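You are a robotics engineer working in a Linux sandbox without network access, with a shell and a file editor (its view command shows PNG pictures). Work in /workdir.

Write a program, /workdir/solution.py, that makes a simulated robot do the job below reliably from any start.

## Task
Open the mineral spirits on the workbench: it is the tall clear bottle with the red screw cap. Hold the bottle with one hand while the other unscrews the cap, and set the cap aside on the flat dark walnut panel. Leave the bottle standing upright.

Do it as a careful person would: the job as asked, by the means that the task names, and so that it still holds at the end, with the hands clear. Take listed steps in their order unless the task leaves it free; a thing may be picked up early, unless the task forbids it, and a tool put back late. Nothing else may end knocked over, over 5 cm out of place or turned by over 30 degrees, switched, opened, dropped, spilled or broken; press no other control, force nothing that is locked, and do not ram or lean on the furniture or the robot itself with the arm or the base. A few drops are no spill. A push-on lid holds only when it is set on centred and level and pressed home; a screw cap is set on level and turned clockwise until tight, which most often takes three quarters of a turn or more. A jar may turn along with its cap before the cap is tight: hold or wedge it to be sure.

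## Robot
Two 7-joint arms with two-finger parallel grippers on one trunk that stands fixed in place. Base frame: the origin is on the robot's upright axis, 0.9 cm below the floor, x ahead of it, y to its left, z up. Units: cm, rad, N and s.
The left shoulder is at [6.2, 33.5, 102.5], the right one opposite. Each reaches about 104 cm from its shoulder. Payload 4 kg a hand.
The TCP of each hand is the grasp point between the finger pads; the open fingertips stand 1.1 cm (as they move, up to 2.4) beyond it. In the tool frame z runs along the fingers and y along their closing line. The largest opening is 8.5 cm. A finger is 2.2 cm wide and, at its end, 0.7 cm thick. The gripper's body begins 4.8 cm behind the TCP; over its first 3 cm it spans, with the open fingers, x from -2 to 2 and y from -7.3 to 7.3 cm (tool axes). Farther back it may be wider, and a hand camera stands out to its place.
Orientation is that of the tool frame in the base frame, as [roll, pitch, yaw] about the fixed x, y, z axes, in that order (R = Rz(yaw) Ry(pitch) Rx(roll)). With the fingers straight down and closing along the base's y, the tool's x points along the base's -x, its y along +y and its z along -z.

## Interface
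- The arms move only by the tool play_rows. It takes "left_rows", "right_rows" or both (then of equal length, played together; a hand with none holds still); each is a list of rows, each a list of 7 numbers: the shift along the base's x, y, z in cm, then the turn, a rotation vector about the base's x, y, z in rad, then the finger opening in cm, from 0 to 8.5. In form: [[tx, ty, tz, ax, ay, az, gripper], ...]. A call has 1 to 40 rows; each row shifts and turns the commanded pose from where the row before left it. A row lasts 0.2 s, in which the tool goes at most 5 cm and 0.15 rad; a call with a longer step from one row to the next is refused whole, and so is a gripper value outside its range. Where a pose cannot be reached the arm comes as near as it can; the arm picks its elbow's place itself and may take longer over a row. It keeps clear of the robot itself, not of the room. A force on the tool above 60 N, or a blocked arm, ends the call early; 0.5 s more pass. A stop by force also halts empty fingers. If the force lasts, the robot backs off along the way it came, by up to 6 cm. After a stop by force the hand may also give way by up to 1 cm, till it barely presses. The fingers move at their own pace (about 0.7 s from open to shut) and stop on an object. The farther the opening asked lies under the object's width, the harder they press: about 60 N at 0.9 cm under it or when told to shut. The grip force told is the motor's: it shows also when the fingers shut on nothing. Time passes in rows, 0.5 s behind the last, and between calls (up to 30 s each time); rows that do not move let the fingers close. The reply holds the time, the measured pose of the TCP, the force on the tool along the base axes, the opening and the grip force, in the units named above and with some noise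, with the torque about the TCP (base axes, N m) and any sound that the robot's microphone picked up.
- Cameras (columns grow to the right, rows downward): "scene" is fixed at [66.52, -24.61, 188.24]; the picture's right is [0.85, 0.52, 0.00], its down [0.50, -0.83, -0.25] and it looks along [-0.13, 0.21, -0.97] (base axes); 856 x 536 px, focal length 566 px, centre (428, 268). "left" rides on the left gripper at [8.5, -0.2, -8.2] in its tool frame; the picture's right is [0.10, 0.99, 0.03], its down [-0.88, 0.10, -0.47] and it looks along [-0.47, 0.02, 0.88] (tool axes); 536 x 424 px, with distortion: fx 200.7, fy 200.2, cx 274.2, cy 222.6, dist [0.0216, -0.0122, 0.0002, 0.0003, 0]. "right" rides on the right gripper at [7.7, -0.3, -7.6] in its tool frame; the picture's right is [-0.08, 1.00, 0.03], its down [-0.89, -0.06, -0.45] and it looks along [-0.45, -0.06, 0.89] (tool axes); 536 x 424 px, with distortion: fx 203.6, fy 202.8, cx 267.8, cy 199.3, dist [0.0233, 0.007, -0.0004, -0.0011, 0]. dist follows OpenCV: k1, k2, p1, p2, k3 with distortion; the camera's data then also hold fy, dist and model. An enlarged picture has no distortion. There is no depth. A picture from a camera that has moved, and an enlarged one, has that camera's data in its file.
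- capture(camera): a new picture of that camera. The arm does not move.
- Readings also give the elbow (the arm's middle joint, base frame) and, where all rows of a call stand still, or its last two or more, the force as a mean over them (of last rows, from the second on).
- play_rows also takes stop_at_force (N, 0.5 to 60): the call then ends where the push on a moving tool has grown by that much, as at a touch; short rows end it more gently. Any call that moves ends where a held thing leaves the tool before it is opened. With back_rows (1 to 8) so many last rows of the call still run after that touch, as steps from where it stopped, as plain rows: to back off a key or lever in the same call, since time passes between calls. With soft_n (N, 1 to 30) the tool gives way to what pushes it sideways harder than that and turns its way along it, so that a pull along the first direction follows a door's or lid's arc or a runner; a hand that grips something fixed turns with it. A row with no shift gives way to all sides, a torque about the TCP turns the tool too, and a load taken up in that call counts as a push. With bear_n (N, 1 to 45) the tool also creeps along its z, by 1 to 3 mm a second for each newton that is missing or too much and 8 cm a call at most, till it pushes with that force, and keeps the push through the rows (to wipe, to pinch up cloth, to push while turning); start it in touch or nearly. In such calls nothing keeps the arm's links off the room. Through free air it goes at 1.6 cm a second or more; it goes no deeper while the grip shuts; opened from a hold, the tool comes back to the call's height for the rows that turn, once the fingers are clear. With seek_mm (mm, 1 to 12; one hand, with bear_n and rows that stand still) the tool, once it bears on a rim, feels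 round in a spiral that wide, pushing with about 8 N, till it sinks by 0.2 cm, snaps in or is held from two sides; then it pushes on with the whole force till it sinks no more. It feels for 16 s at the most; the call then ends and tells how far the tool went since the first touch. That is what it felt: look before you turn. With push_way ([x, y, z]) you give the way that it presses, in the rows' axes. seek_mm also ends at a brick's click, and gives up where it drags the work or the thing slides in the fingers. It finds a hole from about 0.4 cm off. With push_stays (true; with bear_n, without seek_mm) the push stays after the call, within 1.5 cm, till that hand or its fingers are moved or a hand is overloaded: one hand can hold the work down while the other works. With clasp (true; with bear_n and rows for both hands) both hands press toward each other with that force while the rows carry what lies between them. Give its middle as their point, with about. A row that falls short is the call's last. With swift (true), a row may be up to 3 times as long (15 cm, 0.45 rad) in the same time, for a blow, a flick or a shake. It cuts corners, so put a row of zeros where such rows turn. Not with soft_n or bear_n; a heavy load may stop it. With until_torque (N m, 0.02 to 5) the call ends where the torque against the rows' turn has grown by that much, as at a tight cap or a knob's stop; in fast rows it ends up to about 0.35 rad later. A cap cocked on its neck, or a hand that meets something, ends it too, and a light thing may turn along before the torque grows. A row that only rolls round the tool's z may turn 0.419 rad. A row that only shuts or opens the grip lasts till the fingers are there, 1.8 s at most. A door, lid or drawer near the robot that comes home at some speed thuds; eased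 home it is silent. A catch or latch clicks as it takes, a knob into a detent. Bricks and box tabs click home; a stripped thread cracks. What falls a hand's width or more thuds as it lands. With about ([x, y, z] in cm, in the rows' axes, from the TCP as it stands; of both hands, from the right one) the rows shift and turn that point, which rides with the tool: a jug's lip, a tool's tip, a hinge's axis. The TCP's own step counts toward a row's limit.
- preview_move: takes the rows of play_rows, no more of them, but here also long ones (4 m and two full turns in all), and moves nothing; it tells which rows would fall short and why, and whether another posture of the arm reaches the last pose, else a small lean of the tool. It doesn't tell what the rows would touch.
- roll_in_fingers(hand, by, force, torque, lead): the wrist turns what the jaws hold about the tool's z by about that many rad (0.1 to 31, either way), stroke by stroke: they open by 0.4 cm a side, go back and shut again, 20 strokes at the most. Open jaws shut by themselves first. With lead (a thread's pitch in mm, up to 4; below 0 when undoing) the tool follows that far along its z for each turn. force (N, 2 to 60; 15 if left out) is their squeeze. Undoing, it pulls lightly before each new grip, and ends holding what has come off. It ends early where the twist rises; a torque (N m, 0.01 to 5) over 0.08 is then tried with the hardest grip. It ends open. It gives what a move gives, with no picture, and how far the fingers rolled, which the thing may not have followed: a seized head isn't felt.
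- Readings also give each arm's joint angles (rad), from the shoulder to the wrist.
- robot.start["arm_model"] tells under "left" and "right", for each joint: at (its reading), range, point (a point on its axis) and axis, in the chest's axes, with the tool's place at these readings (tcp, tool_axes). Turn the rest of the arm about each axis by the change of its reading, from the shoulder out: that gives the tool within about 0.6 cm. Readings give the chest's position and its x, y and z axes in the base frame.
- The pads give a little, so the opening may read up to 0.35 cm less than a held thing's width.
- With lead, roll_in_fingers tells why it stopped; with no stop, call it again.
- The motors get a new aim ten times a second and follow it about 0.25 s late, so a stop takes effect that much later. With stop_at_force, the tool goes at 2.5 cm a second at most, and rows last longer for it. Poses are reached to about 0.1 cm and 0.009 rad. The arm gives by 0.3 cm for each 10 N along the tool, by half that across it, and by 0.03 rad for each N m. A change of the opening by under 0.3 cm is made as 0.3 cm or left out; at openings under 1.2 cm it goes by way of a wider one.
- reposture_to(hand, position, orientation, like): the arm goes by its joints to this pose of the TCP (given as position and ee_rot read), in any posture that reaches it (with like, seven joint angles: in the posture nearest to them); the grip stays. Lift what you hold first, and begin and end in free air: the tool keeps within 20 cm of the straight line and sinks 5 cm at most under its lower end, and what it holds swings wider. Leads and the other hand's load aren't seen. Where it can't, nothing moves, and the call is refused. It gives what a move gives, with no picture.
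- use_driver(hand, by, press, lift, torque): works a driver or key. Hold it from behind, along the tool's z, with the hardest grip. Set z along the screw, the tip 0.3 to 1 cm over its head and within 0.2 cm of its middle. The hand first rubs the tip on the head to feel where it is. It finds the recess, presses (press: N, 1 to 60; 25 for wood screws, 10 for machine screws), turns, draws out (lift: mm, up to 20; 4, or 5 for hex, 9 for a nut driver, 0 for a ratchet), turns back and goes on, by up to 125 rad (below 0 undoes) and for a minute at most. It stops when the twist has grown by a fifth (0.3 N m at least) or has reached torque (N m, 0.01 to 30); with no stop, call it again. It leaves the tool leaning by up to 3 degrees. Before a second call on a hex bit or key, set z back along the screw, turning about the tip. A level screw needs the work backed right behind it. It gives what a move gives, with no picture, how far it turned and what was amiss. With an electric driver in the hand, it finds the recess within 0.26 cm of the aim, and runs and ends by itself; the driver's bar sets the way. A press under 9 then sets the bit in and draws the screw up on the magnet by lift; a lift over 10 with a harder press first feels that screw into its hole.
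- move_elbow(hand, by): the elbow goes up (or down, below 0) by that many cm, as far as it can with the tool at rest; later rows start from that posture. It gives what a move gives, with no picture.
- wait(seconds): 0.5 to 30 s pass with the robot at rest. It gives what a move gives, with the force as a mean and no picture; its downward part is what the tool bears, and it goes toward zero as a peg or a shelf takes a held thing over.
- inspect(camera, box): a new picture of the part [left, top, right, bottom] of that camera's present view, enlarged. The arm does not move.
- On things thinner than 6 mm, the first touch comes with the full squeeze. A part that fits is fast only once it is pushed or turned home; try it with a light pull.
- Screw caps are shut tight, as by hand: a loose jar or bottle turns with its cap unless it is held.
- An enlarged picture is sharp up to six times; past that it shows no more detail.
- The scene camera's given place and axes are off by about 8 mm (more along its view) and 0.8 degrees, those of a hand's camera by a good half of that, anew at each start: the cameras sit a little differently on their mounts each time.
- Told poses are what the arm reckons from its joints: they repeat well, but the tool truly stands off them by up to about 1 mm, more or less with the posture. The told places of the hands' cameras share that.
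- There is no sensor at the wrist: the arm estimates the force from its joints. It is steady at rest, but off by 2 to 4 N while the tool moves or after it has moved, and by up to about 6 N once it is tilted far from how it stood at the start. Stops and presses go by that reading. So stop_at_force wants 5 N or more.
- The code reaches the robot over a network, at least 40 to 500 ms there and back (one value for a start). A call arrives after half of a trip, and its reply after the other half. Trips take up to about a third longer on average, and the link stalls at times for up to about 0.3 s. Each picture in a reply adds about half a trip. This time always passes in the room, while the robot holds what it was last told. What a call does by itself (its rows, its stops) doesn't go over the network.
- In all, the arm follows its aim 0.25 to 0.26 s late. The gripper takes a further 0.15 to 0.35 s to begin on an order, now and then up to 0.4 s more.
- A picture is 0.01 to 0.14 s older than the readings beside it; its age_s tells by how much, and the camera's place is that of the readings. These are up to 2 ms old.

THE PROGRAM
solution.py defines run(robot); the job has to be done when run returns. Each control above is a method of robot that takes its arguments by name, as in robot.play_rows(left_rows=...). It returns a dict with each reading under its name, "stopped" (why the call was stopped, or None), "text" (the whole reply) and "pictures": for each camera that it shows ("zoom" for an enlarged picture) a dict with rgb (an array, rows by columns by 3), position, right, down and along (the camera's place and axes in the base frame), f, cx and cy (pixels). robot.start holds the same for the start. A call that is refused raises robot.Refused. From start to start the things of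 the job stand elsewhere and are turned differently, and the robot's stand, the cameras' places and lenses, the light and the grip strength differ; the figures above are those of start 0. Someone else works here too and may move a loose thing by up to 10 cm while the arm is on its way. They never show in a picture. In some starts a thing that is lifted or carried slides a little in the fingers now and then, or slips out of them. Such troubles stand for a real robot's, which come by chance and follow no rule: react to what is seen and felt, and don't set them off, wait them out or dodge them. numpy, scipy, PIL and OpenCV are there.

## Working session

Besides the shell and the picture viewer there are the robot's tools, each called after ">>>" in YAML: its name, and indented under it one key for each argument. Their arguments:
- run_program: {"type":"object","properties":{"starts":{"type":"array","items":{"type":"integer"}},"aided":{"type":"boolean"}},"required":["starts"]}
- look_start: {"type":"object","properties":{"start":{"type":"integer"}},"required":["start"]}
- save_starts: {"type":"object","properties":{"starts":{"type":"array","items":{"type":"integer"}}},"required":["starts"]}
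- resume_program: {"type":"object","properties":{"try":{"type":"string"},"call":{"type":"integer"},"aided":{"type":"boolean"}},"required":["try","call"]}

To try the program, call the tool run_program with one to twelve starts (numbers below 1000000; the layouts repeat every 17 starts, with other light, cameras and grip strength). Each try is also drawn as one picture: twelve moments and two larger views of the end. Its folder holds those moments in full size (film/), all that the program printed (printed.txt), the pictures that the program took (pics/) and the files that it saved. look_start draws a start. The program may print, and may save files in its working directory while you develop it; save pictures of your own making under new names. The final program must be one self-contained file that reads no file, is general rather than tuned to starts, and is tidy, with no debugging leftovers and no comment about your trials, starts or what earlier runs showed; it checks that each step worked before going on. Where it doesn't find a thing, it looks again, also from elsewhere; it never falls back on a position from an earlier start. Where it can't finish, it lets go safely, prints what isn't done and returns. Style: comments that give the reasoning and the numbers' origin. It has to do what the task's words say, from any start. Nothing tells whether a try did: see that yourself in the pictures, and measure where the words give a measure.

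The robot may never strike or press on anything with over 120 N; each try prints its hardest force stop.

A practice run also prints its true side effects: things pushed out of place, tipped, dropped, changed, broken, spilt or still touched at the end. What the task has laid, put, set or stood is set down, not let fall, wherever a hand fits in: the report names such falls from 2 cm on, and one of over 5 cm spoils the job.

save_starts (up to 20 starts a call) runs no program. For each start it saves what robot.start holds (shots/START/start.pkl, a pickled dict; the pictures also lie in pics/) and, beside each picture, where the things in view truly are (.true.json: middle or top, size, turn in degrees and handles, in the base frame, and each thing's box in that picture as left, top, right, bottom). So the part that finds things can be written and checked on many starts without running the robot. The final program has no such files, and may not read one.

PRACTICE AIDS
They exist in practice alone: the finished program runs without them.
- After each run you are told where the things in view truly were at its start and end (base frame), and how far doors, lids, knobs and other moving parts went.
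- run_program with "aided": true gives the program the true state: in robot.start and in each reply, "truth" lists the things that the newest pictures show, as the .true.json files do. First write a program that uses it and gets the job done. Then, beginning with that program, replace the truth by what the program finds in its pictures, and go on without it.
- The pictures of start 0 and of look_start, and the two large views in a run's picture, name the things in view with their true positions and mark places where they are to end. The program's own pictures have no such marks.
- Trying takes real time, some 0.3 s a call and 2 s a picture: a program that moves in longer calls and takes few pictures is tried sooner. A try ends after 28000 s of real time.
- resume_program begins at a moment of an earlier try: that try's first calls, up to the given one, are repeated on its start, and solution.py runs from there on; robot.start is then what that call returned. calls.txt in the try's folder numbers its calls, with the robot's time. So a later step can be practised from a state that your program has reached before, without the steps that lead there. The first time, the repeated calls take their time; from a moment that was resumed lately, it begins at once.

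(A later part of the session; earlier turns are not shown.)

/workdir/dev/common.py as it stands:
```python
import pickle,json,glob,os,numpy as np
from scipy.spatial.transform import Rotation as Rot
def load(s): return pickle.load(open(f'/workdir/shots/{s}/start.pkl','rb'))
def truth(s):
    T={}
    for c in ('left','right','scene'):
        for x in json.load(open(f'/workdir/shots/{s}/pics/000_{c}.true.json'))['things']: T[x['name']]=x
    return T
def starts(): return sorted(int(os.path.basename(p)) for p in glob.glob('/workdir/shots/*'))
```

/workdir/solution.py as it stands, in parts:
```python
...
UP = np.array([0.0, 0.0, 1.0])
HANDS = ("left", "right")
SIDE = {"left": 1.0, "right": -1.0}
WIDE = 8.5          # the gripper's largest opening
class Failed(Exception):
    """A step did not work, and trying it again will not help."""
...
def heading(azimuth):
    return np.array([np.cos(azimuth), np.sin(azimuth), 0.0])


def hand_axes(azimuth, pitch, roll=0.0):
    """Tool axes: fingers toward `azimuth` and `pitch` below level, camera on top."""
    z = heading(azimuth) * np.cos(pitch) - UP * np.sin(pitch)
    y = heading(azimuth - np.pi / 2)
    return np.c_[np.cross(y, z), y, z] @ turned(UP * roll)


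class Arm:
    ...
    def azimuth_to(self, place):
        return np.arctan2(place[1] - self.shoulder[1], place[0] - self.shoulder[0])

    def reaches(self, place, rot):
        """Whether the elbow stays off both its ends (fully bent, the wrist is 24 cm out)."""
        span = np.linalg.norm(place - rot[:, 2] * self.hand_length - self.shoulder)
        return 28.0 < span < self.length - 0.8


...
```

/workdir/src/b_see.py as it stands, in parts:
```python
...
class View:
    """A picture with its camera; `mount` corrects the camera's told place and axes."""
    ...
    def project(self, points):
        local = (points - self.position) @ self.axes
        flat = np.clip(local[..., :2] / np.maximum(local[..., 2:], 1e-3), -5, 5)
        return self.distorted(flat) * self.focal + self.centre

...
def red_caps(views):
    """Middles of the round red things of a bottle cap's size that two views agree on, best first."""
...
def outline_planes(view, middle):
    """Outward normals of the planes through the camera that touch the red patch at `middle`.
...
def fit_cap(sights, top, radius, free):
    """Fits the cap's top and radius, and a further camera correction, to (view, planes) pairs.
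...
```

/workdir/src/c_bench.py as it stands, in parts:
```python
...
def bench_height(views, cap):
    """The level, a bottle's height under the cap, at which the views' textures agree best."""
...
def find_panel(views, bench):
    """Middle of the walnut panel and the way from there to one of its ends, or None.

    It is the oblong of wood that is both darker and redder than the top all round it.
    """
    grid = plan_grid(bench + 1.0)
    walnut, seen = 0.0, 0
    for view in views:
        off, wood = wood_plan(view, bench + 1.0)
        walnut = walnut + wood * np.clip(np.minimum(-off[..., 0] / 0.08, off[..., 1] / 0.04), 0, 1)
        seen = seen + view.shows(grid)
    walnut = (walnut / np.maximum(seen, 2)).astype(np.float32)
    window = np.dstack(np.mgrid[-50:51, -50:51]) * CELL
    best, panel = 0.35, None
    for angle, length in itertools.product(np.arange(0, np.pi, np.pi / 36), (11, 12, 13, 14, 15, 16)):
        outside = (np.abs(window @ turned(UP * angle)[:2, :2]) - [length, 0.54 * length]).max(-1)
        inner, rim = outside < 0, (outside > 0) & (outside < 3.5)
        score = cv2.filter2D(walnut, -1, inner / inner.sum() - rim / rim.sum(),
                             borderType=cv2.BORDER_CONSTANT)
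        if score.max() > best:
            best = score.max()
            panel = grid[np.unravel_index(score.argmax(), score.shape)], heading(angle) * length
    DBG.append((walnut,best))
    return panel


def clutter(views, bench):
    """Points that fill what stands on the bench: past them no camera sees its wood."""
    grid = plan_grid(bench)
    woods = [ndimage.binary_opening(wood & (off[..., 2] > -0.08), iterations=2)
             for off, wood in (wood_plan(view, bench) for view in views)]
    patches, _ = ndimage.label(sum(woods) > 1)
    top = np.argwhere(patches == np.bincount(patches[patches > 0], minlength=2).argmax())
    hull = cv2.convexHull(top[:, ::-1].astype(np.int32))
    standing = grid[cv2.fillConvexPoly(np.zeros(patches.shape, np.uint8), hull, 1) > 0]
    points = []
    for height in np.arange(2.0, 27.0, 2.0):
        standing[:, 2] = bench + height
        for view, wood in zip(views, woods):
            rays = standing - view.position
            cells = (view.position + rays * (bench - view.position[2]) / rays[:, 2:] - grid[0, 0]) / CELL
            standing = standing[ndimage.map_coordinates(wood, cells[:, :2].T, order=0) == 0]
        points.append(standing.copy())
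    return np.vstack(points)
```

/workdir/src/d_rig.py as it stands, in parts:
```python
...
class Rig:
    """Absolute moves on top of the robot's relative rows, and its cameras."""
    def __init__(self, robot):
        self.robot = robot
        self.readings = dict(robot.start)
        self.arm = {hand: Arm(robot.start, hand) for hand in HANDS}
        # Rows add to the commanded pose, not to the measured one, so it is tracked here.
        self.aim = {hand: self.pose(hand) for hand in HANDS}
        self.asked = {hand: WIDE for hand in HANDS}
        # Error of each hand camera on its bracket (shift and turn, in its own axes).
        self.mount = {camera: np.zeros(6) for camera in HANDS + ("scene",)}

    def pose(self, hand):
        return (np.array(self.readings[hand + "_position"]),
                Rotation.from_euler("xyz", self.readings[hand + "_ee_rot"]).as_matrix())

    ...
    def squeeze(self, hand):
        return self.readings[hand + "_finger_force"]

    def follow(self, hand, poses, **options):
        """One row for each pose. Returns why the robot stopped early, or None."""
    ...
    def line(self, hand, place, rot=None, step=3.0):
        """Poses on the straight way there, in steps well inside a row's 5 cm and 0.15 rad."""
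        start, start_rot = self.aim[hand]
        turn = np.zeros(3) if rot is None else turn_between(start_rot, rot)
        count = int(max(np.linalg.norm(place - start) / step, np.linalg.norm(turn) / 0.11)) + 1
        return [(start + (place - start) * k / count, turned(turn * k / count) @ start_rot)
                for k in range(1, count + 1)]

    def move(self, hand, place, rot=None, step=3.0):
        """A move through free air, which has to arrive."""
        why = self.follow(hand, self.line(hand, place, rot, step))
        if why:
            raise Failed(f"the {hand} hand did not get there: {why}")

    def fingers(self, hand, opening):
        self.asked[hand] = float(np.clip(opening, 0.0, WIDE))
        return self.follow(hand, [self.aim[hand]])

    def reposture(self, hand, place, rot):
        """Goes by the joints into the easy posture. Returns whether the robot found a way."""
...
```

View /workdir/pics/v.png

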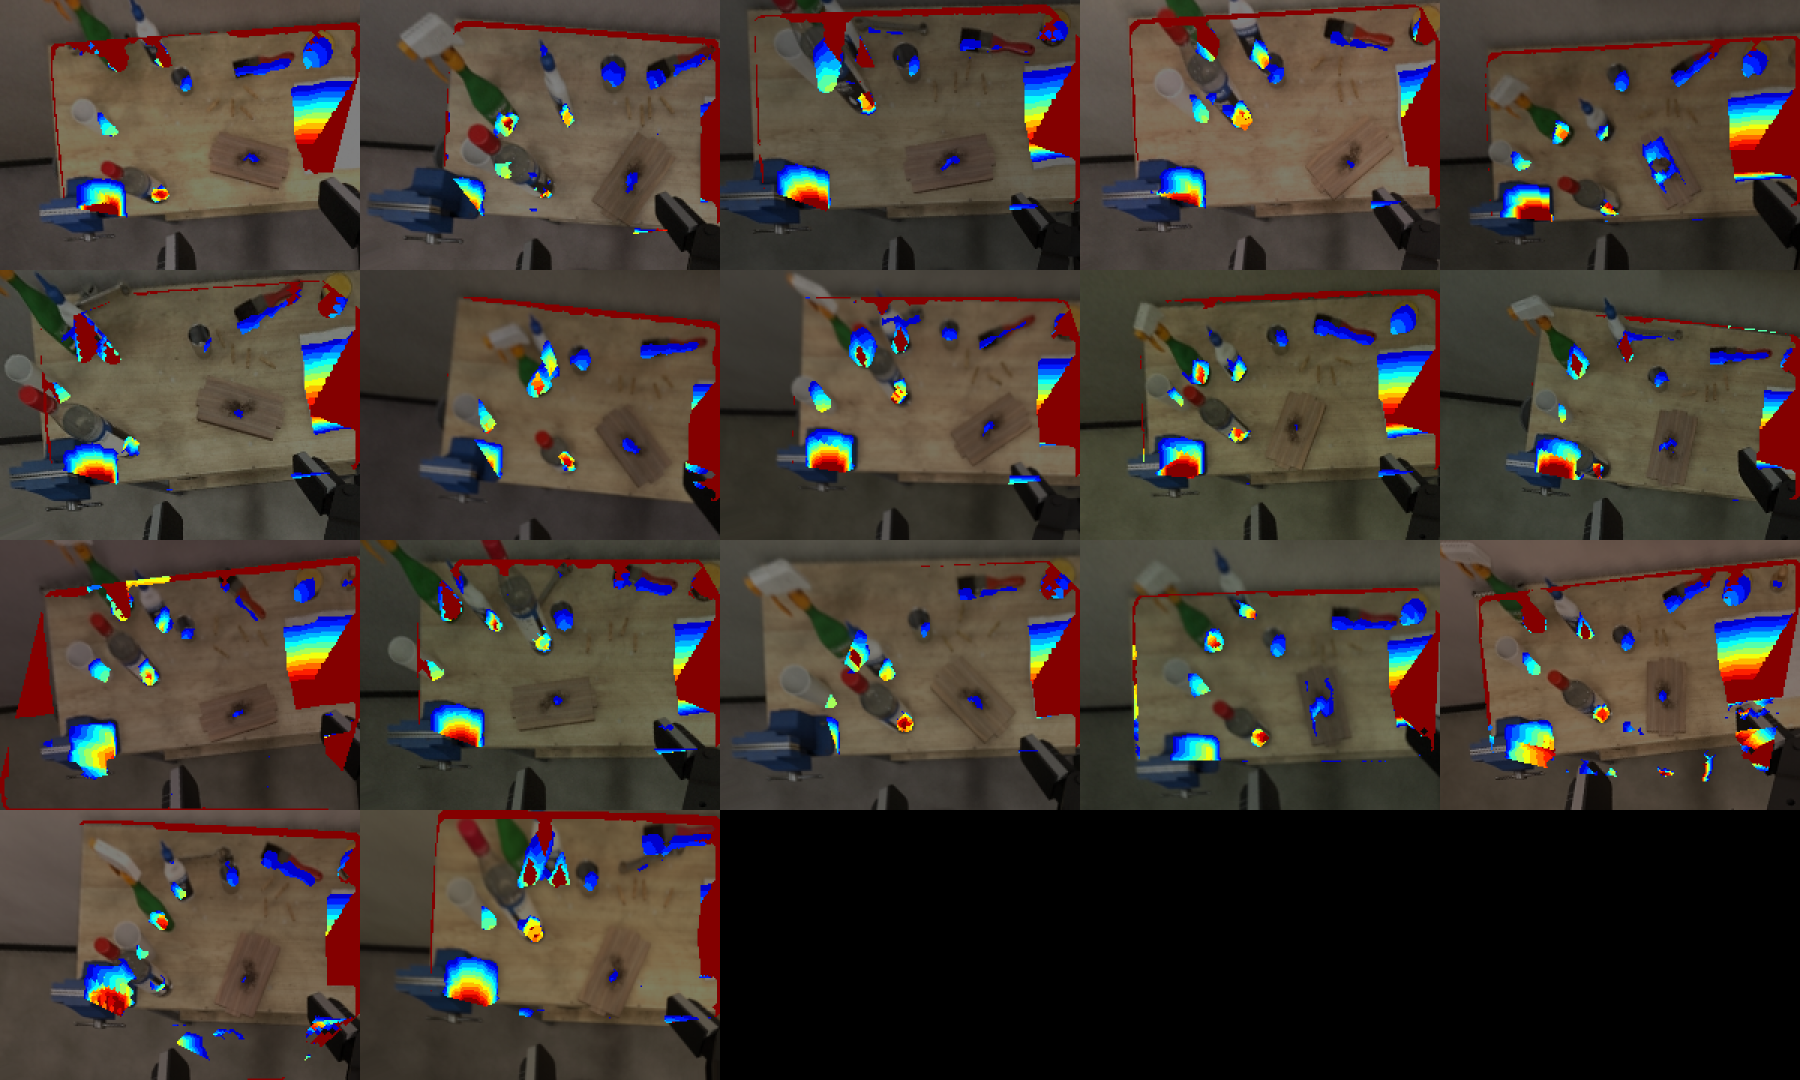

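```bash
cd /workdir && python3 - <<'E'
s=open('src/c_bench.py').read()
s=s.replace("    DBG.append((walnut,best))\n","")
s=s.replace("""    standing = grid[cv2.fillConvexPoly(np.zeros(patches.shape, np.uint8), hull, 1) > 0]
""","""    inside = cv2.fillConvexPoly(np.zeros(patches.shape, np.uint8), hull, 1)
    standing = grid[ndimage.binary_erosion(inside, iterations=6)]       # the edges are unsure
""")
s=s.replace("def clutter(views, bench):","def clutter(views, bench, tallest):").replace("for height in np.arange(2.0, 27.0, 2.0):\n        standing[:, 2] = bench + height","for height in np.arange(bench + 2.0, tallest, 1.5):\n        standing[:, 2] = height")
open('src/c_bench.py','w').write(s)
s=open('src/d_rig.py').read()
s=s.replace("""        self.mount = {camera: np.zeros(6) for camera in HANDS + ("scene",)}
""","""        self.mount = {camera: np.zeros(6) for camera in HANDS + ("scene",)}
        self.first_pose = dict(self.aim)
""")
s=s.rstrip('\n')+'''

    def views(self):
        return [View(self.robot.capture(camera=camera)["pictures"][camera], mount)
                for camera, mount in self.mount.items()]

    def close_up(self, hand, point):
        """An enlarged picture round `point` from this hand's camera."""
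        # The camera rides with the tool, so the first picture tells the pixel.
        (place, rot), (first_place, first_rot) = self.pose(hand), self.first_pose[hand]
        first = View(self.robot.start["pictures"][hand])
        half = np.array([57, 45])       # enlarges 4.7 times, under the 6 that stay sharp
        pixel = np.clip(first.project(first_place + first_rot @ rot.T @ (point - place)),
                        half, first.size - half).astype(int)
        reply = self.robot.inspect(camera=hand, box=np.r_[pixel - half, pixel + half].tolist())
        return View(reply["pictures"]["zoom"], self.mount[hand])

'''
open('src/d_rig.py','w').write(s)
E
cat > src/e_plan.py <<'E'

# ------------------------------------------------------------------ planning

# The hand as balls (x, y, z in tool axes, radius): fingers, knuckles, palm,
# the box under it, the cameras on it and the wrist.
HAND_BALLS = np.array(
    [[0, y * side, z, r] for side in (-1, 1) for y, z, r in ((5, -0.5, 1.7), (5.2, -3.5, 2), (5, -6.5, 2.6))]
    + [[0, 0, -9, 4.2], [-3, 0, -12, 3.5], [7.5, 0, -10, 3.5], [6, -2, -16.5, 3.2], [6, 2, -16.5, 3.2]]
    + [[0, 0, z, 5] for z in range(-15, -36, -5)])
STAND_OFF = 13.0        # from the bottle's axis, where the holding hand comes down
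ENOUGH_ROOM = 4.0       # covers what the carved clutter misses of a thing


def room(poses, obstacles):
    """The least gap between the hand at these poses and a tree of points."""
    middles = np.array([place + HAND_BALLS[:, :3] @ rot.T for place, rot in poses])
    gaps = obstacles.query(middles, distance_upper_bound=10.0)[0] - HAND_BALLS[:, 3]
    return min(gaps.min(), ENOUGH_ROOM)


def bottle_shell(top, bench):
    """Points on the widest bottle that the hand could take, with its shoulder and neck."""
    return np.array([[*top[:2], z] + heading(angle) * np.interp(top[2] - z, [3, 7], [2, WIDE / 2])
                     for z in np.linspace(bench, top[2], 18) for angle in np.arange(0, 6.2, 0.4)])


def cap_grip(top, azimuth, pitch):
    """The pose in which the pads' ends hold the upper 1.8 cm of the cap, clear of the band below.

    Shut on a cap, the fingertips stand 2.2 cm beyond the TCP.
    """
    rot = hand_axes(azimuth, pitch)
    return top - 0.4 * UP - 1.3 * rot[:, 2], rot


def plan_hold(arm, top, bench, obstacles):
    """A level grip on the bottle's straight part, from the side away from the other arm."""
    place = np.r_[top[:2], bench + 0.45 * (top[2] - bench)]
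    liked, options = arm.azimuth_to(top) + 0.4, []
    for azimuth in np.arange(0.0, 1.55, 0.05):
        rot = hand_axes(azimuth, 0.05)
        way = [(place - back * heading(azimuth), rot) for back in np.linspace(0, STAND_OFF, 5)]
        # Coming down, the arm is folded most at the shoulder's level.
        if arm.reaches(*way[0]) and arm.reaches(np.r_[way[-1][0][:2], arm.shoulder[2]], rot):
            options.append((room(way, obstacles) - 3.0 * abs(azimuth - liked), azimuth))
    if not options:
        raise Failed("the bottle is out of the holding hand's reach")
    return place, max(options)[1]


def plan_strokes(arm, top, limit, obstacles):
    """Pitch of the turning hand, and the azimuths between which it swings round the cap.

    The cap is too far and too high for a grip from above. A pitch of 0.6 keeps the
    hand over the other one and later over the panel; a far bottle allows only less.
    """
    options = []
    for pitch in np.arange(0.6, 0.05, -0.05):
        azimuths = [azimuth for azimuth in arm.azimuth_to(top) + np.arange(-0.7, 0.71, 0.05)
                    if azimuth < limit and arm.reaches(*cap_grip(top + 4.0 * UP, azimuth, pitch))]
        gaps = [room([cap_grip(top, azimuth, pitch)], obstacles) for azimuth in azimuths]
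        for i, j in itertools.combinations(range(len(azimuths)), 2):
            first, last = azimuths[i], azimuths[j]
            if 0.2 < last - first < 0.91:
                aside = abs((first + last) / 2 - arm.azimuth_to(top))
                options.append((np.log(last - first) + 2.0 * pitch - 0.3 * aside
                                + 0.3 * min(2.0, *gaps[i:j + 1]), pitch, first, last))
    if not options:
        raise Failed("the cap is out of the turning hand's reach")
    return max(options)[1:]


def plan_carry(arm, top, azimuth, pitch, goals, obstacles):
    """Poses that take a cap from `top` to one of `goals`, which are given with their costs.

    The way starts level and sinks once the hand is past the bottle. At its end
    the hand needs a pitch of 0.5 for its underside to clear the panel.
    """
    best, best_way = -np.inf, None
    for (goal, cost), turn, end_pitch, level in itertools.product(
            goals, (0.0, 0.15, 0.3, 0.5, 0.7, -0.15, -0.3), {max(pitch, 0.5), 0.5}, (0.0, 0.3, 0.6, 0.9)):
        score = -cost - 2.0 * abs(turn) - 4.0 * abs(end_pitch - pitch) - level
        if score + ENOUGH_ROOM <= best:
            continue
        way = []
        for share in np.linspace(0, 1, 31)[1:]:
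            across = min(share / (0.5 + 0.5 * (1 - level)), 1.0)
            down = np.interp(share, [level / 2, 1], [0, 1])
            way.append(cap_grip(top + (goal - top) * [across, across, down],
                                azimuth + (arm.azimuth_to(goal) + turn - azimuth) * across,
                                pitch + (end_pitch - pitch) * across))
        if all(arm.reaches(*pose) for pose in way):
            gap = room(way[3:], obstacles)
            if gap > 1.0 and score + gap > best:
                best, best_way = score + gap, way
    if best_way is None:
        raise Failed("there is no free way to the panel")
    return best_way

E
cat > src/f_job.py <<'E'

# ------------------------------------------------------------------- the job

HOLDER, TURNER = "right", "left"
HOLD_FORCE = 15.0       # the thin bottle gives way at about 20 N once its seal is broken
LEAD = 0.4 / (2 * np.pi)        # a bottle thread rises about 4 mm a turn


class Job:
    def __init__(self, rig):
        self.rig = rig
        self.top = None         # middle of the cap's top while it is on the bottle
        self.radius = 1.75

    def park(self, hand, place=(50.0, 24.0, 136.0)):
        """Raises the hand over all that stands on a bench, and points its camera at the work."""
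        rig = self.rig
        here = rig.aim[hand][0]
        if here[2] < 127.0:
            rig.follow(hand, rig.line(hand, np.r_[here[:2], 127.0]))
        place, rot = np.array(place) * [1, SIDE[hand], 1], hand_axes(-0.35 * SIDE[hand], 0.7)
        if not rig.reposture(hand, place, rot):
            rig.move(hand, place, rot)

    def survey(self):
        for hand in HANDS:
            self.park(hand)
        views = self.rig.views()
        caps = [cap for cap in red_caps(views) if 45 < cap[0] < 110 and abs(cap[1]) < 45 and 95 < cap[2] < 130]
        if not caps:
            raise Failed("no red cap is in sight")
        self.top = caps[0] + 1.2 * UP
        self.bench = bench_height(views, caps[0])
        self.panel = find_panel(views, self.bench)
        points = clutter(views, self.bench, self.top[2])
        self.clutter = points[(np.linalg.norm((points - self.top)[:, :2], axis=1) > 7.0)
                              & (np.linalg.norm((points - self.panel[0])[:, :2], axis=1) > 13.0)]

    def look_pose(self, azimuth, roll=0.0):
        for pitch in np.arange(0.6, 0.0, -0.05):
            rot = hand_axes(azimuth, pitch, roll)
            place = self.top - 10.0 * rot[:, 2]
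            if self.rig.arm[TURNER].reaches(place, rot):
                return place, rot
        raise Failed("the cap is out of the turning hand's reach")

    def sight(self):
        view = self.rig.close_up(TURNER, self.top - 0.5 * UP)
        planes = outline_planes(view, self.top - UP)
        if planes is None:
            raise Moved
        return view, planes

    def measure_cap(self):
        rig, sights = self.rig, []
        azimuth = rig.arm[TURNER].azimuth_to(self.top)
        for aside, roll in ((-0.35, 0.9), (-0.35, -0.9), (0.35, -0.9), (0.35, 0.9), (0.0, 0.0)):
            rig.move(TURNER, *self.look_pose(azimuth + aside, roll))
            sights.append(self.sight())
        top, radius, mount, error = fit_cap(sights, self.top, self.radius, [2, 2, 2, 0.5] + [0.45] * 3 + [0.008] * 3)
        LOG("fit", top, radius, error)
        if error > 0.12:
            raise Moved
        self.top, self.radius = top, radius
        rig.mount[TURNER] = rig.mount[TURNER] + mount

    def check_cap(self, allowed):
        top, _, _, error = fit_cap([self.sight()], self.top, self.radius, [2, 2] + [1e-4] * 8)
        LOG("check", top - self.top, error)
        if error > 0.12 or np.linalg.norm(top - self.top) > allowed:
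            raise Moved
        return top

    def hold_bottle(self):
        rig = self.rig
        obstacles = cKDTree(self.clutter)
        place, azimuth = plan_hold(rig.arm[HOLDER], self.top, self.bench, obstacles)
        self.pitch, *self.swing = plan_strokes(rig.arm[TURNER], self.top, azimuth - 0.6, obstacles)
        LOG("plan", azimuth, self.pitch, self.swing)
        rot, self.ahead = hand_axes(azimuth, 0.05), heading(azimuth)
        above = np.r_[(place - STAND_OFF * self.ahead)[:2], self.top[2] + 8.0]
        if not rig.reposture(HOLDER, above, rot):
            LOG("no reposture")
            rig.move(HOLDER, above, rot)
        for back in (STAND_OFF, 9.5, 6.5, 0.0):
            self.check_cap(0.3)
            rig.move(HOLDER, place - back * self.ahead, rot, step=2.0 if back else 0.7)
        self.check_cap(0.5)
        opening, force = WIDE, 0.0
        while force < HOLD_FORCE:
            before, opening = force, opening - 0.32
            if opening < 4.5:
                raise Moved
            if rig.fingers(HOLDER, opening):
                rig.fingers(HOLDER, opening)
            force = rig.squeeze(HOLDER)
        LOG("squeezed", opening, force)
        if force > HOLD_FORCE + 2.0:
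            opening += 0.32 * (force - HOLD_FORCE) / (force - before)
            rig.fingers(HOLDER, opening + 0.4)
            rig.fingers(HOLDER, opening)
        self.top = self.check_cap(0.8)
        LOG("held")

    def unscrew(self):
        rig, total = self.rig, 0.0
        first, last = self.swing
        azimuths = np.linspace(first, last, int((last - first) / 0.1) + 2)

        def grip(azimuth, undone):
            return cap_grip(self.top + UP * LEAD * min(undone, 5.0), azimuth, self.pitch)

        rig.asked[TURNER] = 5.8
        place, rot = grip(first, 0.0)
        rig.move(TURNER, place + 4.0 * UP, rot)
        rig.move(TURNER, place, rot, step=1.0)
        while total < 5 * np.pi:
            rig.fingers(TURNER, 0.0)
            self.width = rig.opening(TURNER)
            if abs(self.width - 2 * self.radius) > 0.8:
                raise Failed("the fingers did not close on the cap")
            why = rig.follow(TURNER, [grip(a, total + a - first) for a in azimuths[1:]])
            LOG("stroke", why)
            if why:
                raise Failed(f"the cap did not turn: {why}")
            total += last - first
            if total > 5.2 and self.lift_cap():
                return
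            rig.fingers(TURNER, 5.8)
            rig.follow(TURNER, [grip(a, total) for a in azimuths[::-1]])
        raise Failed("the cap does not come off")

    def lift_cap(self):
        rig = self.rig
        place, height = rig.aim[TURNER][0], rig.pose(TURNER)[0][2]
        rig.follow(TURNER, rig.line(TURNER, place + 0.5 * UP, step=0.2))
        LOG("pull", rig.pose(TURNER)[0][2] - height)
        if rig.pose(TURNER)[0][2] - height > 0.3:
            why = rig.follow(TURNER, rig.line(TURNER, place + 4.0 * UP, step=0.25), stop_at_force=10.0)
            LOG("lift", why)
            if not why:
                return True
        rig.move(TURNER, place, step=0.3)
        return False

    def leave_bottle(self):
        rig = self.rig
        rig.fingers(HOLDER, WIDE)
        LOG("let go")
        rig.move(HOLDER, rig.aim[HOLDER][0] - 6.5 * self.ahead, step=0.7)
        rig.move(HOLDER, rig.aim[HOLDER][0] - (STAND_OFF - 6.5) * self.ahead)
        LOG("left it")
        self.park(HOLDER, (48.0, 42.0, 134.0))

    def set_cap_down(self):
        rig = self.rig
        panel = find_panel(rig.views(), self.bench)
        LOG("panel", panel and panel[0] - self.panel[0])
        middle, end = panel or self.panel
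        goals = [(middle + share * end + 7.5 * UP, 5.0 * abs(share)) for share in (0, -0.25, 0.25, -0.5, 0.5)]
        place, rot = rig.aim[TURNER]
        way = plan_carry(rig.arm[TURNER], place + 0.4 * UP + 1.3 * rot[:, 2], self.swing[1], self.pitch, goals,
                         cKDTree(bottle_shell(self.top, self.bench)))
        why = rig.follow(TURNER, way)
        LOG("carried", why)
        if why:
            raise Failed(why)
        why = rig.follow(TURNER, rig.line(TURNER, rig.aim[TURNER][0] - 9.5 * UP, step=0.25), stop_at_force=8.0)
        LOG("down", why)
        rig.fingers(TURNER, 6.5)
        LOG("open")
        rig.move(TURNER, *way[-1], step=1.5)
        rig.follow(TURNER, way[::-1])
        self.park(TURNER)
        LOG("end", red_caps(rig.views()))


def run(robot):
    job = Job(Rig(robot))
    try:
        job.survey()
        job.measure_cap()
        job.hold_bottle()
        job.unscrew()
        job.leave_bottle()
        job.set_cap_down()
    except (Failed, Moved) as why:
        print("Not done:", repr(why))
E
cat > dev/log.py <<'E'


# ---- development logging
_S={}
def _fmt(a):
    if isinstance(a,(float,np.floating)): return f"{a:.2f}"
    if isinstance(a,(list,tuple,np.ndarray)): return "["+" ".join(_fmt(x) for x in a)+"]"
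    return str(a)
def LOG(*a):
    _S['f'].write("## "+" ".join(_fmt(x) for x in a)+"\n");_S['f'].flush()
class _Proxy:
    def __init__(s,r): s._r=r;s.start=r.start;s.Refused=r.Refused
    def __getattr__(s,n):
        fn=getattr(s._r,n)
        def call(**k):
            f=_S['f'];h='left' if 'left_rows' in k else 'right' if 'right_rows' in k else k.get('hand')
            _S['n']+=1
            try: r=fn(**k)
            except s._r.Refused as e:
                f.write(f"{_S['n']} {n} {h} REFUSED {e}\n");f.flush();raise
            t=f"{_S['n']} {r['clock']:.1f} {n[:4]} {h or k.get('camera')}"
            if h:
                t+=f" n{len(k.get(h+'_rows',[]))} p{_fmt(r[h+'_position'])} q{np.round(r[h+'_joint angles'],1).tolist()}".replace(',','')
                for g in HANDS: t+=f" |{g[0]} F{np.round(r[g+'_ft_force']).astype(int).tolist()} Tz{r[g+'_torque'][2]:.2f} o{r[g+'_opening']:.2f}/{r[g+'_finger_force']:.0f}".replace(',','')
            for x in r.get('truth',[]):
                if x['name'] in('lid','mineral spirits'): t+=f" {x['name'][:3]}{x['centre']} y{x['yaw']:.0f} t{x['tilt']}".replace(',','')
            if r.get('stopped'): t+=" STOP "+str(r['stopped'])
            for l in r['text'].split('\n'):
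                if any(w in l for w in('heard','reach','short','near','clear')): t+=" TXT "+l[:200]
            f.write(t+"\n");f.flush();return r
        return call
_run=run
def run(robot):
    _S['f']=open('log.txt','w');_S['n']=0
    _run(_Proxy(robot))
E
cat > dev/build.sh <<'E'
#!/bin/bash
cd /workdir; cat src/*.py dev/log.py $@ > solution.py; python3 -c "import ast;ast.parse(open('solution.py').read())"
E
chmod +x dev/build.sh; dev/build.sh; python3 -c "
import sys;sys.path.insert(0,'dev')
import common
print(common.load(0)['arm_model']['left']['range'])"
```

```text
[[-3.05433, 3.05433], [-2.19911, 2.19911], [-3.05433, 3.05433], [0.03491, 2.53073], [-3.05433, 3.05433], [-2.04204, 2.04204], [-3.05433, 3.05433]]
```

>>> run_program:
  starts: [0,1,2]
  aided: true

```text
start 0: the program crashed; ended at 17 s after 5 calls; force stops 0; side effects: none; picture: runs/017_start0/film.png
truly, at the start (base frame, cm): mineral spirits middle [64.7, 6.3, 94.5], turned -117.0 degrees; walnut back panel middle [75.7, -23.6, 84.1], turned -14.0 degrees; lid middle [64.7, 6.3, 105.3], turned -33.0 degrees; vice screw bar middle [50.5, 25.6, 87.5], turned to 0.0 degrees (shut 0.0, open 200.0); vice jaw middle [57.4, 26.2, 89.8], slid to 0.0 (shut 0.0, open 7.5)
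truly, at the end (base frame, cm): mineral spirits middle [64.7, 6.3, 94.5], turned -117.0 degrees; walnut back panel middle [75.7, -23.6, 84.1], turned -14.0 degrees; lid middle [64.7, 6.3, 105.3], turned -33.0 degrees
truly, parts that move: vice screw bar turns from 0 (shut) to 200 (open) degrees: 0 at the start, 0 to 0 on the way, 0 at the end; vice jaw slides from 0 (shut) to 75 (open) mm: 0 at the start, 0 to 0 on the way, 0 at the end
Traceback (most recent call last):
  File "solution.py", line 765, in run
    _run(_Proxy(robot))
    ~~~~^^^^^^^^^^^^^^^
  File "solution.py", line 723, in run
    job.survey()
    ~~~~~~~~~~^^
  File "solution.py", line 570, in survey
    views = self.rig.views()
  File "solution.py", line 430, in views
    return [View(self.robot.capture(camera=camera)["pictures"][camera], mount)
                 ~~~~~~~~~~~~~~~~~~^^^^^^^^^^^^^^^
  File "solution.py", line 751, in call
    t=f"{_S['n']} {r['clock']:.1f} {n[:4]} {h or k.get('camera')}"
                   ~^^^^^^^^^
KeyError: 'clock'

start 1: the program crashed; ended at 22 s after 5 calls; force stops 0; side effects: none; picture: runs/017_start1/film.png
truly, at the start (base frame, cm): mineral spirits middle [67.7, -2.1, 106.6], turned 0.0 degrees; walnut back panel middle [70.0, -31.7, 94.7], turned 56.0 degrees; vice screw bar middle [50.6, 28.5, 98.6], turned to 0.0 degrees (shut 0.0, open 200.0); vice jaw middle [58.5, 28.0, 101.2], slid to 0.0 (shut 0.0, open 8.5); lid middle [67.7, -2.1, 118.8], turned 0.0 degrees
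truly, at the end (base frame, cm): mineral spirits middle [67.7, -2.1, 106.6], turned 0.0 degrees; walnut back panel middle [70.0, -31.7, 94.7], turned 56.0 degrees; lid middle [67.7, -2.1, 118.8], turned 0.0 degrees; vice jaw middle [58.5, 28.0, 101.2], slid to 0.0 (shut 0.0, open 8.5); vice screw bar middle [50.6, 28.5, 98.6], turned to 0.0 degrees (shut 0.0, open 200.0); water spray bottle trigger middle [86.7, 13.1, 112.9], turned to -0.0 degrees (shut 0.0, open 20.0)
truly, parts that move: vice screw bar turns from 0 (shut) to 200 (open) degrees: 0 at the start, 0 to 0 on the way, 0 at the end; vice jaw slides from 0 (shut) to 85 (open) mm: 0 at the start, 0 to 0 on the way, 0 at the end; water spray bottle trigger turns from 0 (shut) to 20 (open) degrees: -0 at the start, -0 to -0 on the way, -0 at the end
Traceback (most recent call last):
  File "solution.py", line 765, in run
    _run(_Proxy(robot))
    ~~~~^^^^^^^^^^^^^^^
  File "solution.py", line 723, in run
    job.survey()
    ~~~~~~~~~~^^
  File "solution.py", line 570, in survey
    views = self.rig.views()
  File "solution.py", line 430, in views
    return [View(self.robot.capture(camera=camera)["pictures"][camera], mount)
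                 ~~~~~~~~~~~~~~~~~~^^^^^^^^^^^^^^^
  File "solution.py", line 751, in call
    t=f"{_S['n']} {r['clock']:.1f} {n[:4]} {h or k.get('camera')}"
                   ~^^^^^^^^^
KeyError: 'clock'

start 2: the program crashed; ended at 22 s after 5 calls; force stops 0; side effects: none; picture: runs/017_start2/film.png
truly, at the start (base frame, cm): mineral spirits middle [95.2, 10.5, 105.3], turned -84.0 degrees; walnut back panel middle [74.8, -17.9, 93.4], turned 10.0 degrees; vice screw bar middle [53.1, 31.9, 97.3], turned to 0.0 degrees (shut 0.0, open 200.0); vice jaw middle [61.0, 32.2, 99.9], slid to 0.0 (shut 0.0, open 8.5)
truly, at the end (base frame, cm): mineral spirits middle [95.2, 10.5, 105.3], turned -84.0 degrees; walnut back panel middle [74.8, -17.9, 93.4], turned 10.0 degrees; vice jaw middle [61.0, 32.2, 99.9], slid to 0.0 (shut 0.0, open 8.5); vice screw bar middle [53.1, 31.9, 97.3], turned to 0.0 degrees (shut 0.0, open 200.0)
truly, parts that move: vice screw bar turns from 0 (shut) to 200 (open) degrees: 0 at the start, 0 to 0 on the way, 0 at the end; vice jaw slides from 0 (shut) to 85 (open) mm: 0 at the start, 0 to 0 on the way, 0 at the end
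Traceback (most recent call last):
  File "solution.py", line 765, in run
    _run(_Proxy(robot))
    ~~~~^^^^^^^^^^^^^^^
  File "solution.py", line 723, in run
    job.survey()
    ~~~~~~~~~~^^
  File "solution.py", line 570, in survey
    views = self.rig.views()
  File "solution.py", line 430, in views
    return [View(self.robot.capture(camera=camera)["pictures"][camera], mount)
                 ~~~~~~~~~~~~~~~~~~^^^^^^^^^^^^^^^
  File "solution.py", line 751, in call
    t=f"{_S['n']} {r['clock']:.1f} {n[:4]} {h or k.get('camera')}"
                   ~^^^^^^^^^
KeyError: 'clock'
```

```bash
cd /workdir && sed -i "s/{r\['clock'\]:.1f}/{r.get('clock',0):.1f}/" dev/log.py && dev/build.sh
```

```text
(no output)
```

>>> run_program:
  starts: [0,1,2]
  aided: true

```text
start 0: the program ran to its end; ended at 172 s after 82 calls; force stops 0; side effects: none; picture: runs/018_start0/film.png
truly, at the start (base frame, cm): mineral spirits middle [64.7, 6.3, 94.5], turned -117.0 degrees; walnut back panel middle [75.7, -23.6, 84.1], turned -14.0 degrees; lid middle [64.7, 6.3, 105.3], turned -33.0 degrees; vice screw bar middle [50.5, 25.6, 87.5], turned to 0.0 degrees (shut 0.0, open 200.0); vice jaw middle [57.4, 26.2, 89.8], slid to 0.0 (shut 0.0, open 7.5)
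truly, at the end (base frame, cm): mineral spirits middle [64.8, 6.5, 94.5], turned -116.0 degrees; walnut back panel middle [75.7, -23.6, 84.1], turned -14.0 degrees
truly, parts that move: vice screw bar turns from 0 (shut) to 200 (open) degrees: 0 at the start, 0 to 0 on the way, 0 at the end; vice jaw slides from 0 (shut) to 75 (open) mm: 0 at the start, 0 to 0 on the way, 0 at the end; water spray bottle trigger turns from 0 (shut) to 20 (open) degrees: -0 at the start, -0 to -0 on the way, -0 at the end; left workbench drawer slides from 0 (shut) to 360 (open) mm: 0 at the start, 0 to 0 on the way, 0 at the end; right workbench drawer slides from 0 (shut) to 360 (open) mm: 0 at the start, 0 to 0 on the way, 0 at the end

start 1: the program ran to its end; ended at 169 s after 77 calls; force stops 0; side effects: none; picture: runs/018_start1/film.png
truly, at the start (base frame, cm): mineral spirits middle [67.7, -2.1, 106.6], turned 0.0 degrees; walnut back panel middle [70.0, -31.7, 94.7], turned 56.0 degrees; vice screw bar middle [50.6, 28.5, 98.6], turned to 0.0 degrees (shut 0.0, open 200.0); vice jaw middle [58.5, 28.0, 101.2], slid to 0.0 (shut 0.0, open 8.5); lid middle [67.7, -2.1, 118.8], turned 0.0 degrees
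truly, at the end (base frame, cm): mineral spirits middle [67.8, -2.0, 106.6], turned 3.0 degrees; walnut back panel middle [70.0, -31.8, 94.7], turned 56.0 degrees; vice jaw middle [58.5, 28.0, 101.2], slid to 0.0 (shut 0.0, open 8.5); vice screw bar middle [50.6, 28.5, 98.6], turned to 0.0 degrees (shut 0.0, open 200.0); lid middle [69.4, -31.5, 96.9], turned -93.0 degrees; water spray bottle trigger middle [86.7, 13.1, 112.9], turned to -0.0 degrees (shut 0.0, open 20.0)
truly, parts that move: vice screw bar turns from 0 (shut) to 200 (open) degrees: 0 at the start, 0 to 0 on the way, 0 at the end; vice jaw slides from 0 (shut) to 85 (open) mm: 0 at the start, 0 to 0 on the way, 0 at the end; water spray bottle trigger turns from 0 (shut) to 20 (open) degrees: -0 at the start, -0 to -0 on the way, -0 at the end

start 2: the program ran to its end; ended at 163 s after 81 calls; force stops 0; side effects: none; picture: runs/018_start2/film.png
truly, at the start (base frame, cm): mineral spirits middle [95.2, 10.5, 105.3], turned -84.0 degrees; walnut back panel middle [74.8, -17.9, 93.4], turned 10.0 degrees; vice screw bar middle [53.1, 31.9, 97.3], turned to 0.0 degrees (shut 0.0, open 200.0); vice jaw middle [61.0, 32.2, 99.9], slid to 0.0 (shut 0.0, open 8.5)
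truly, at the end (base frame, cm): mineral spirits middle [95.2, 10.7, 105.3], turned -87.0 degrees; walnut back panel middle [74.8, -17.9, 93.4], turned 10.0 degrees; vice jaw middle [61.0, 32.2, 99.9], slid to 0.0 (shut 0.0, open 8.5); vice screw bar middle [53.1, 31.9, 97.3], turned to 0.0 degrees (shut 0.0, open 200.0)
truly, parts that move: vice screw bar turns from 0 (shut) to 200 (open) degrees: 0 at the start, 0 to 0 on the way, 0 at the end; vice jaw slides from 0 (shut) to 85 (open) mm: 0 at the start, 0 to 0 on the way, 0 at the end; water spray bottle trigger turns from 0 (shut) to 20 (open) degrees: -0 at the start, -0 to -0 on the way, -0 at the end; left workbench drawer slides from 0 (shut) to 408 (open) mm: 0 at the start, 0 to 0 on the way, 0 at the end
```

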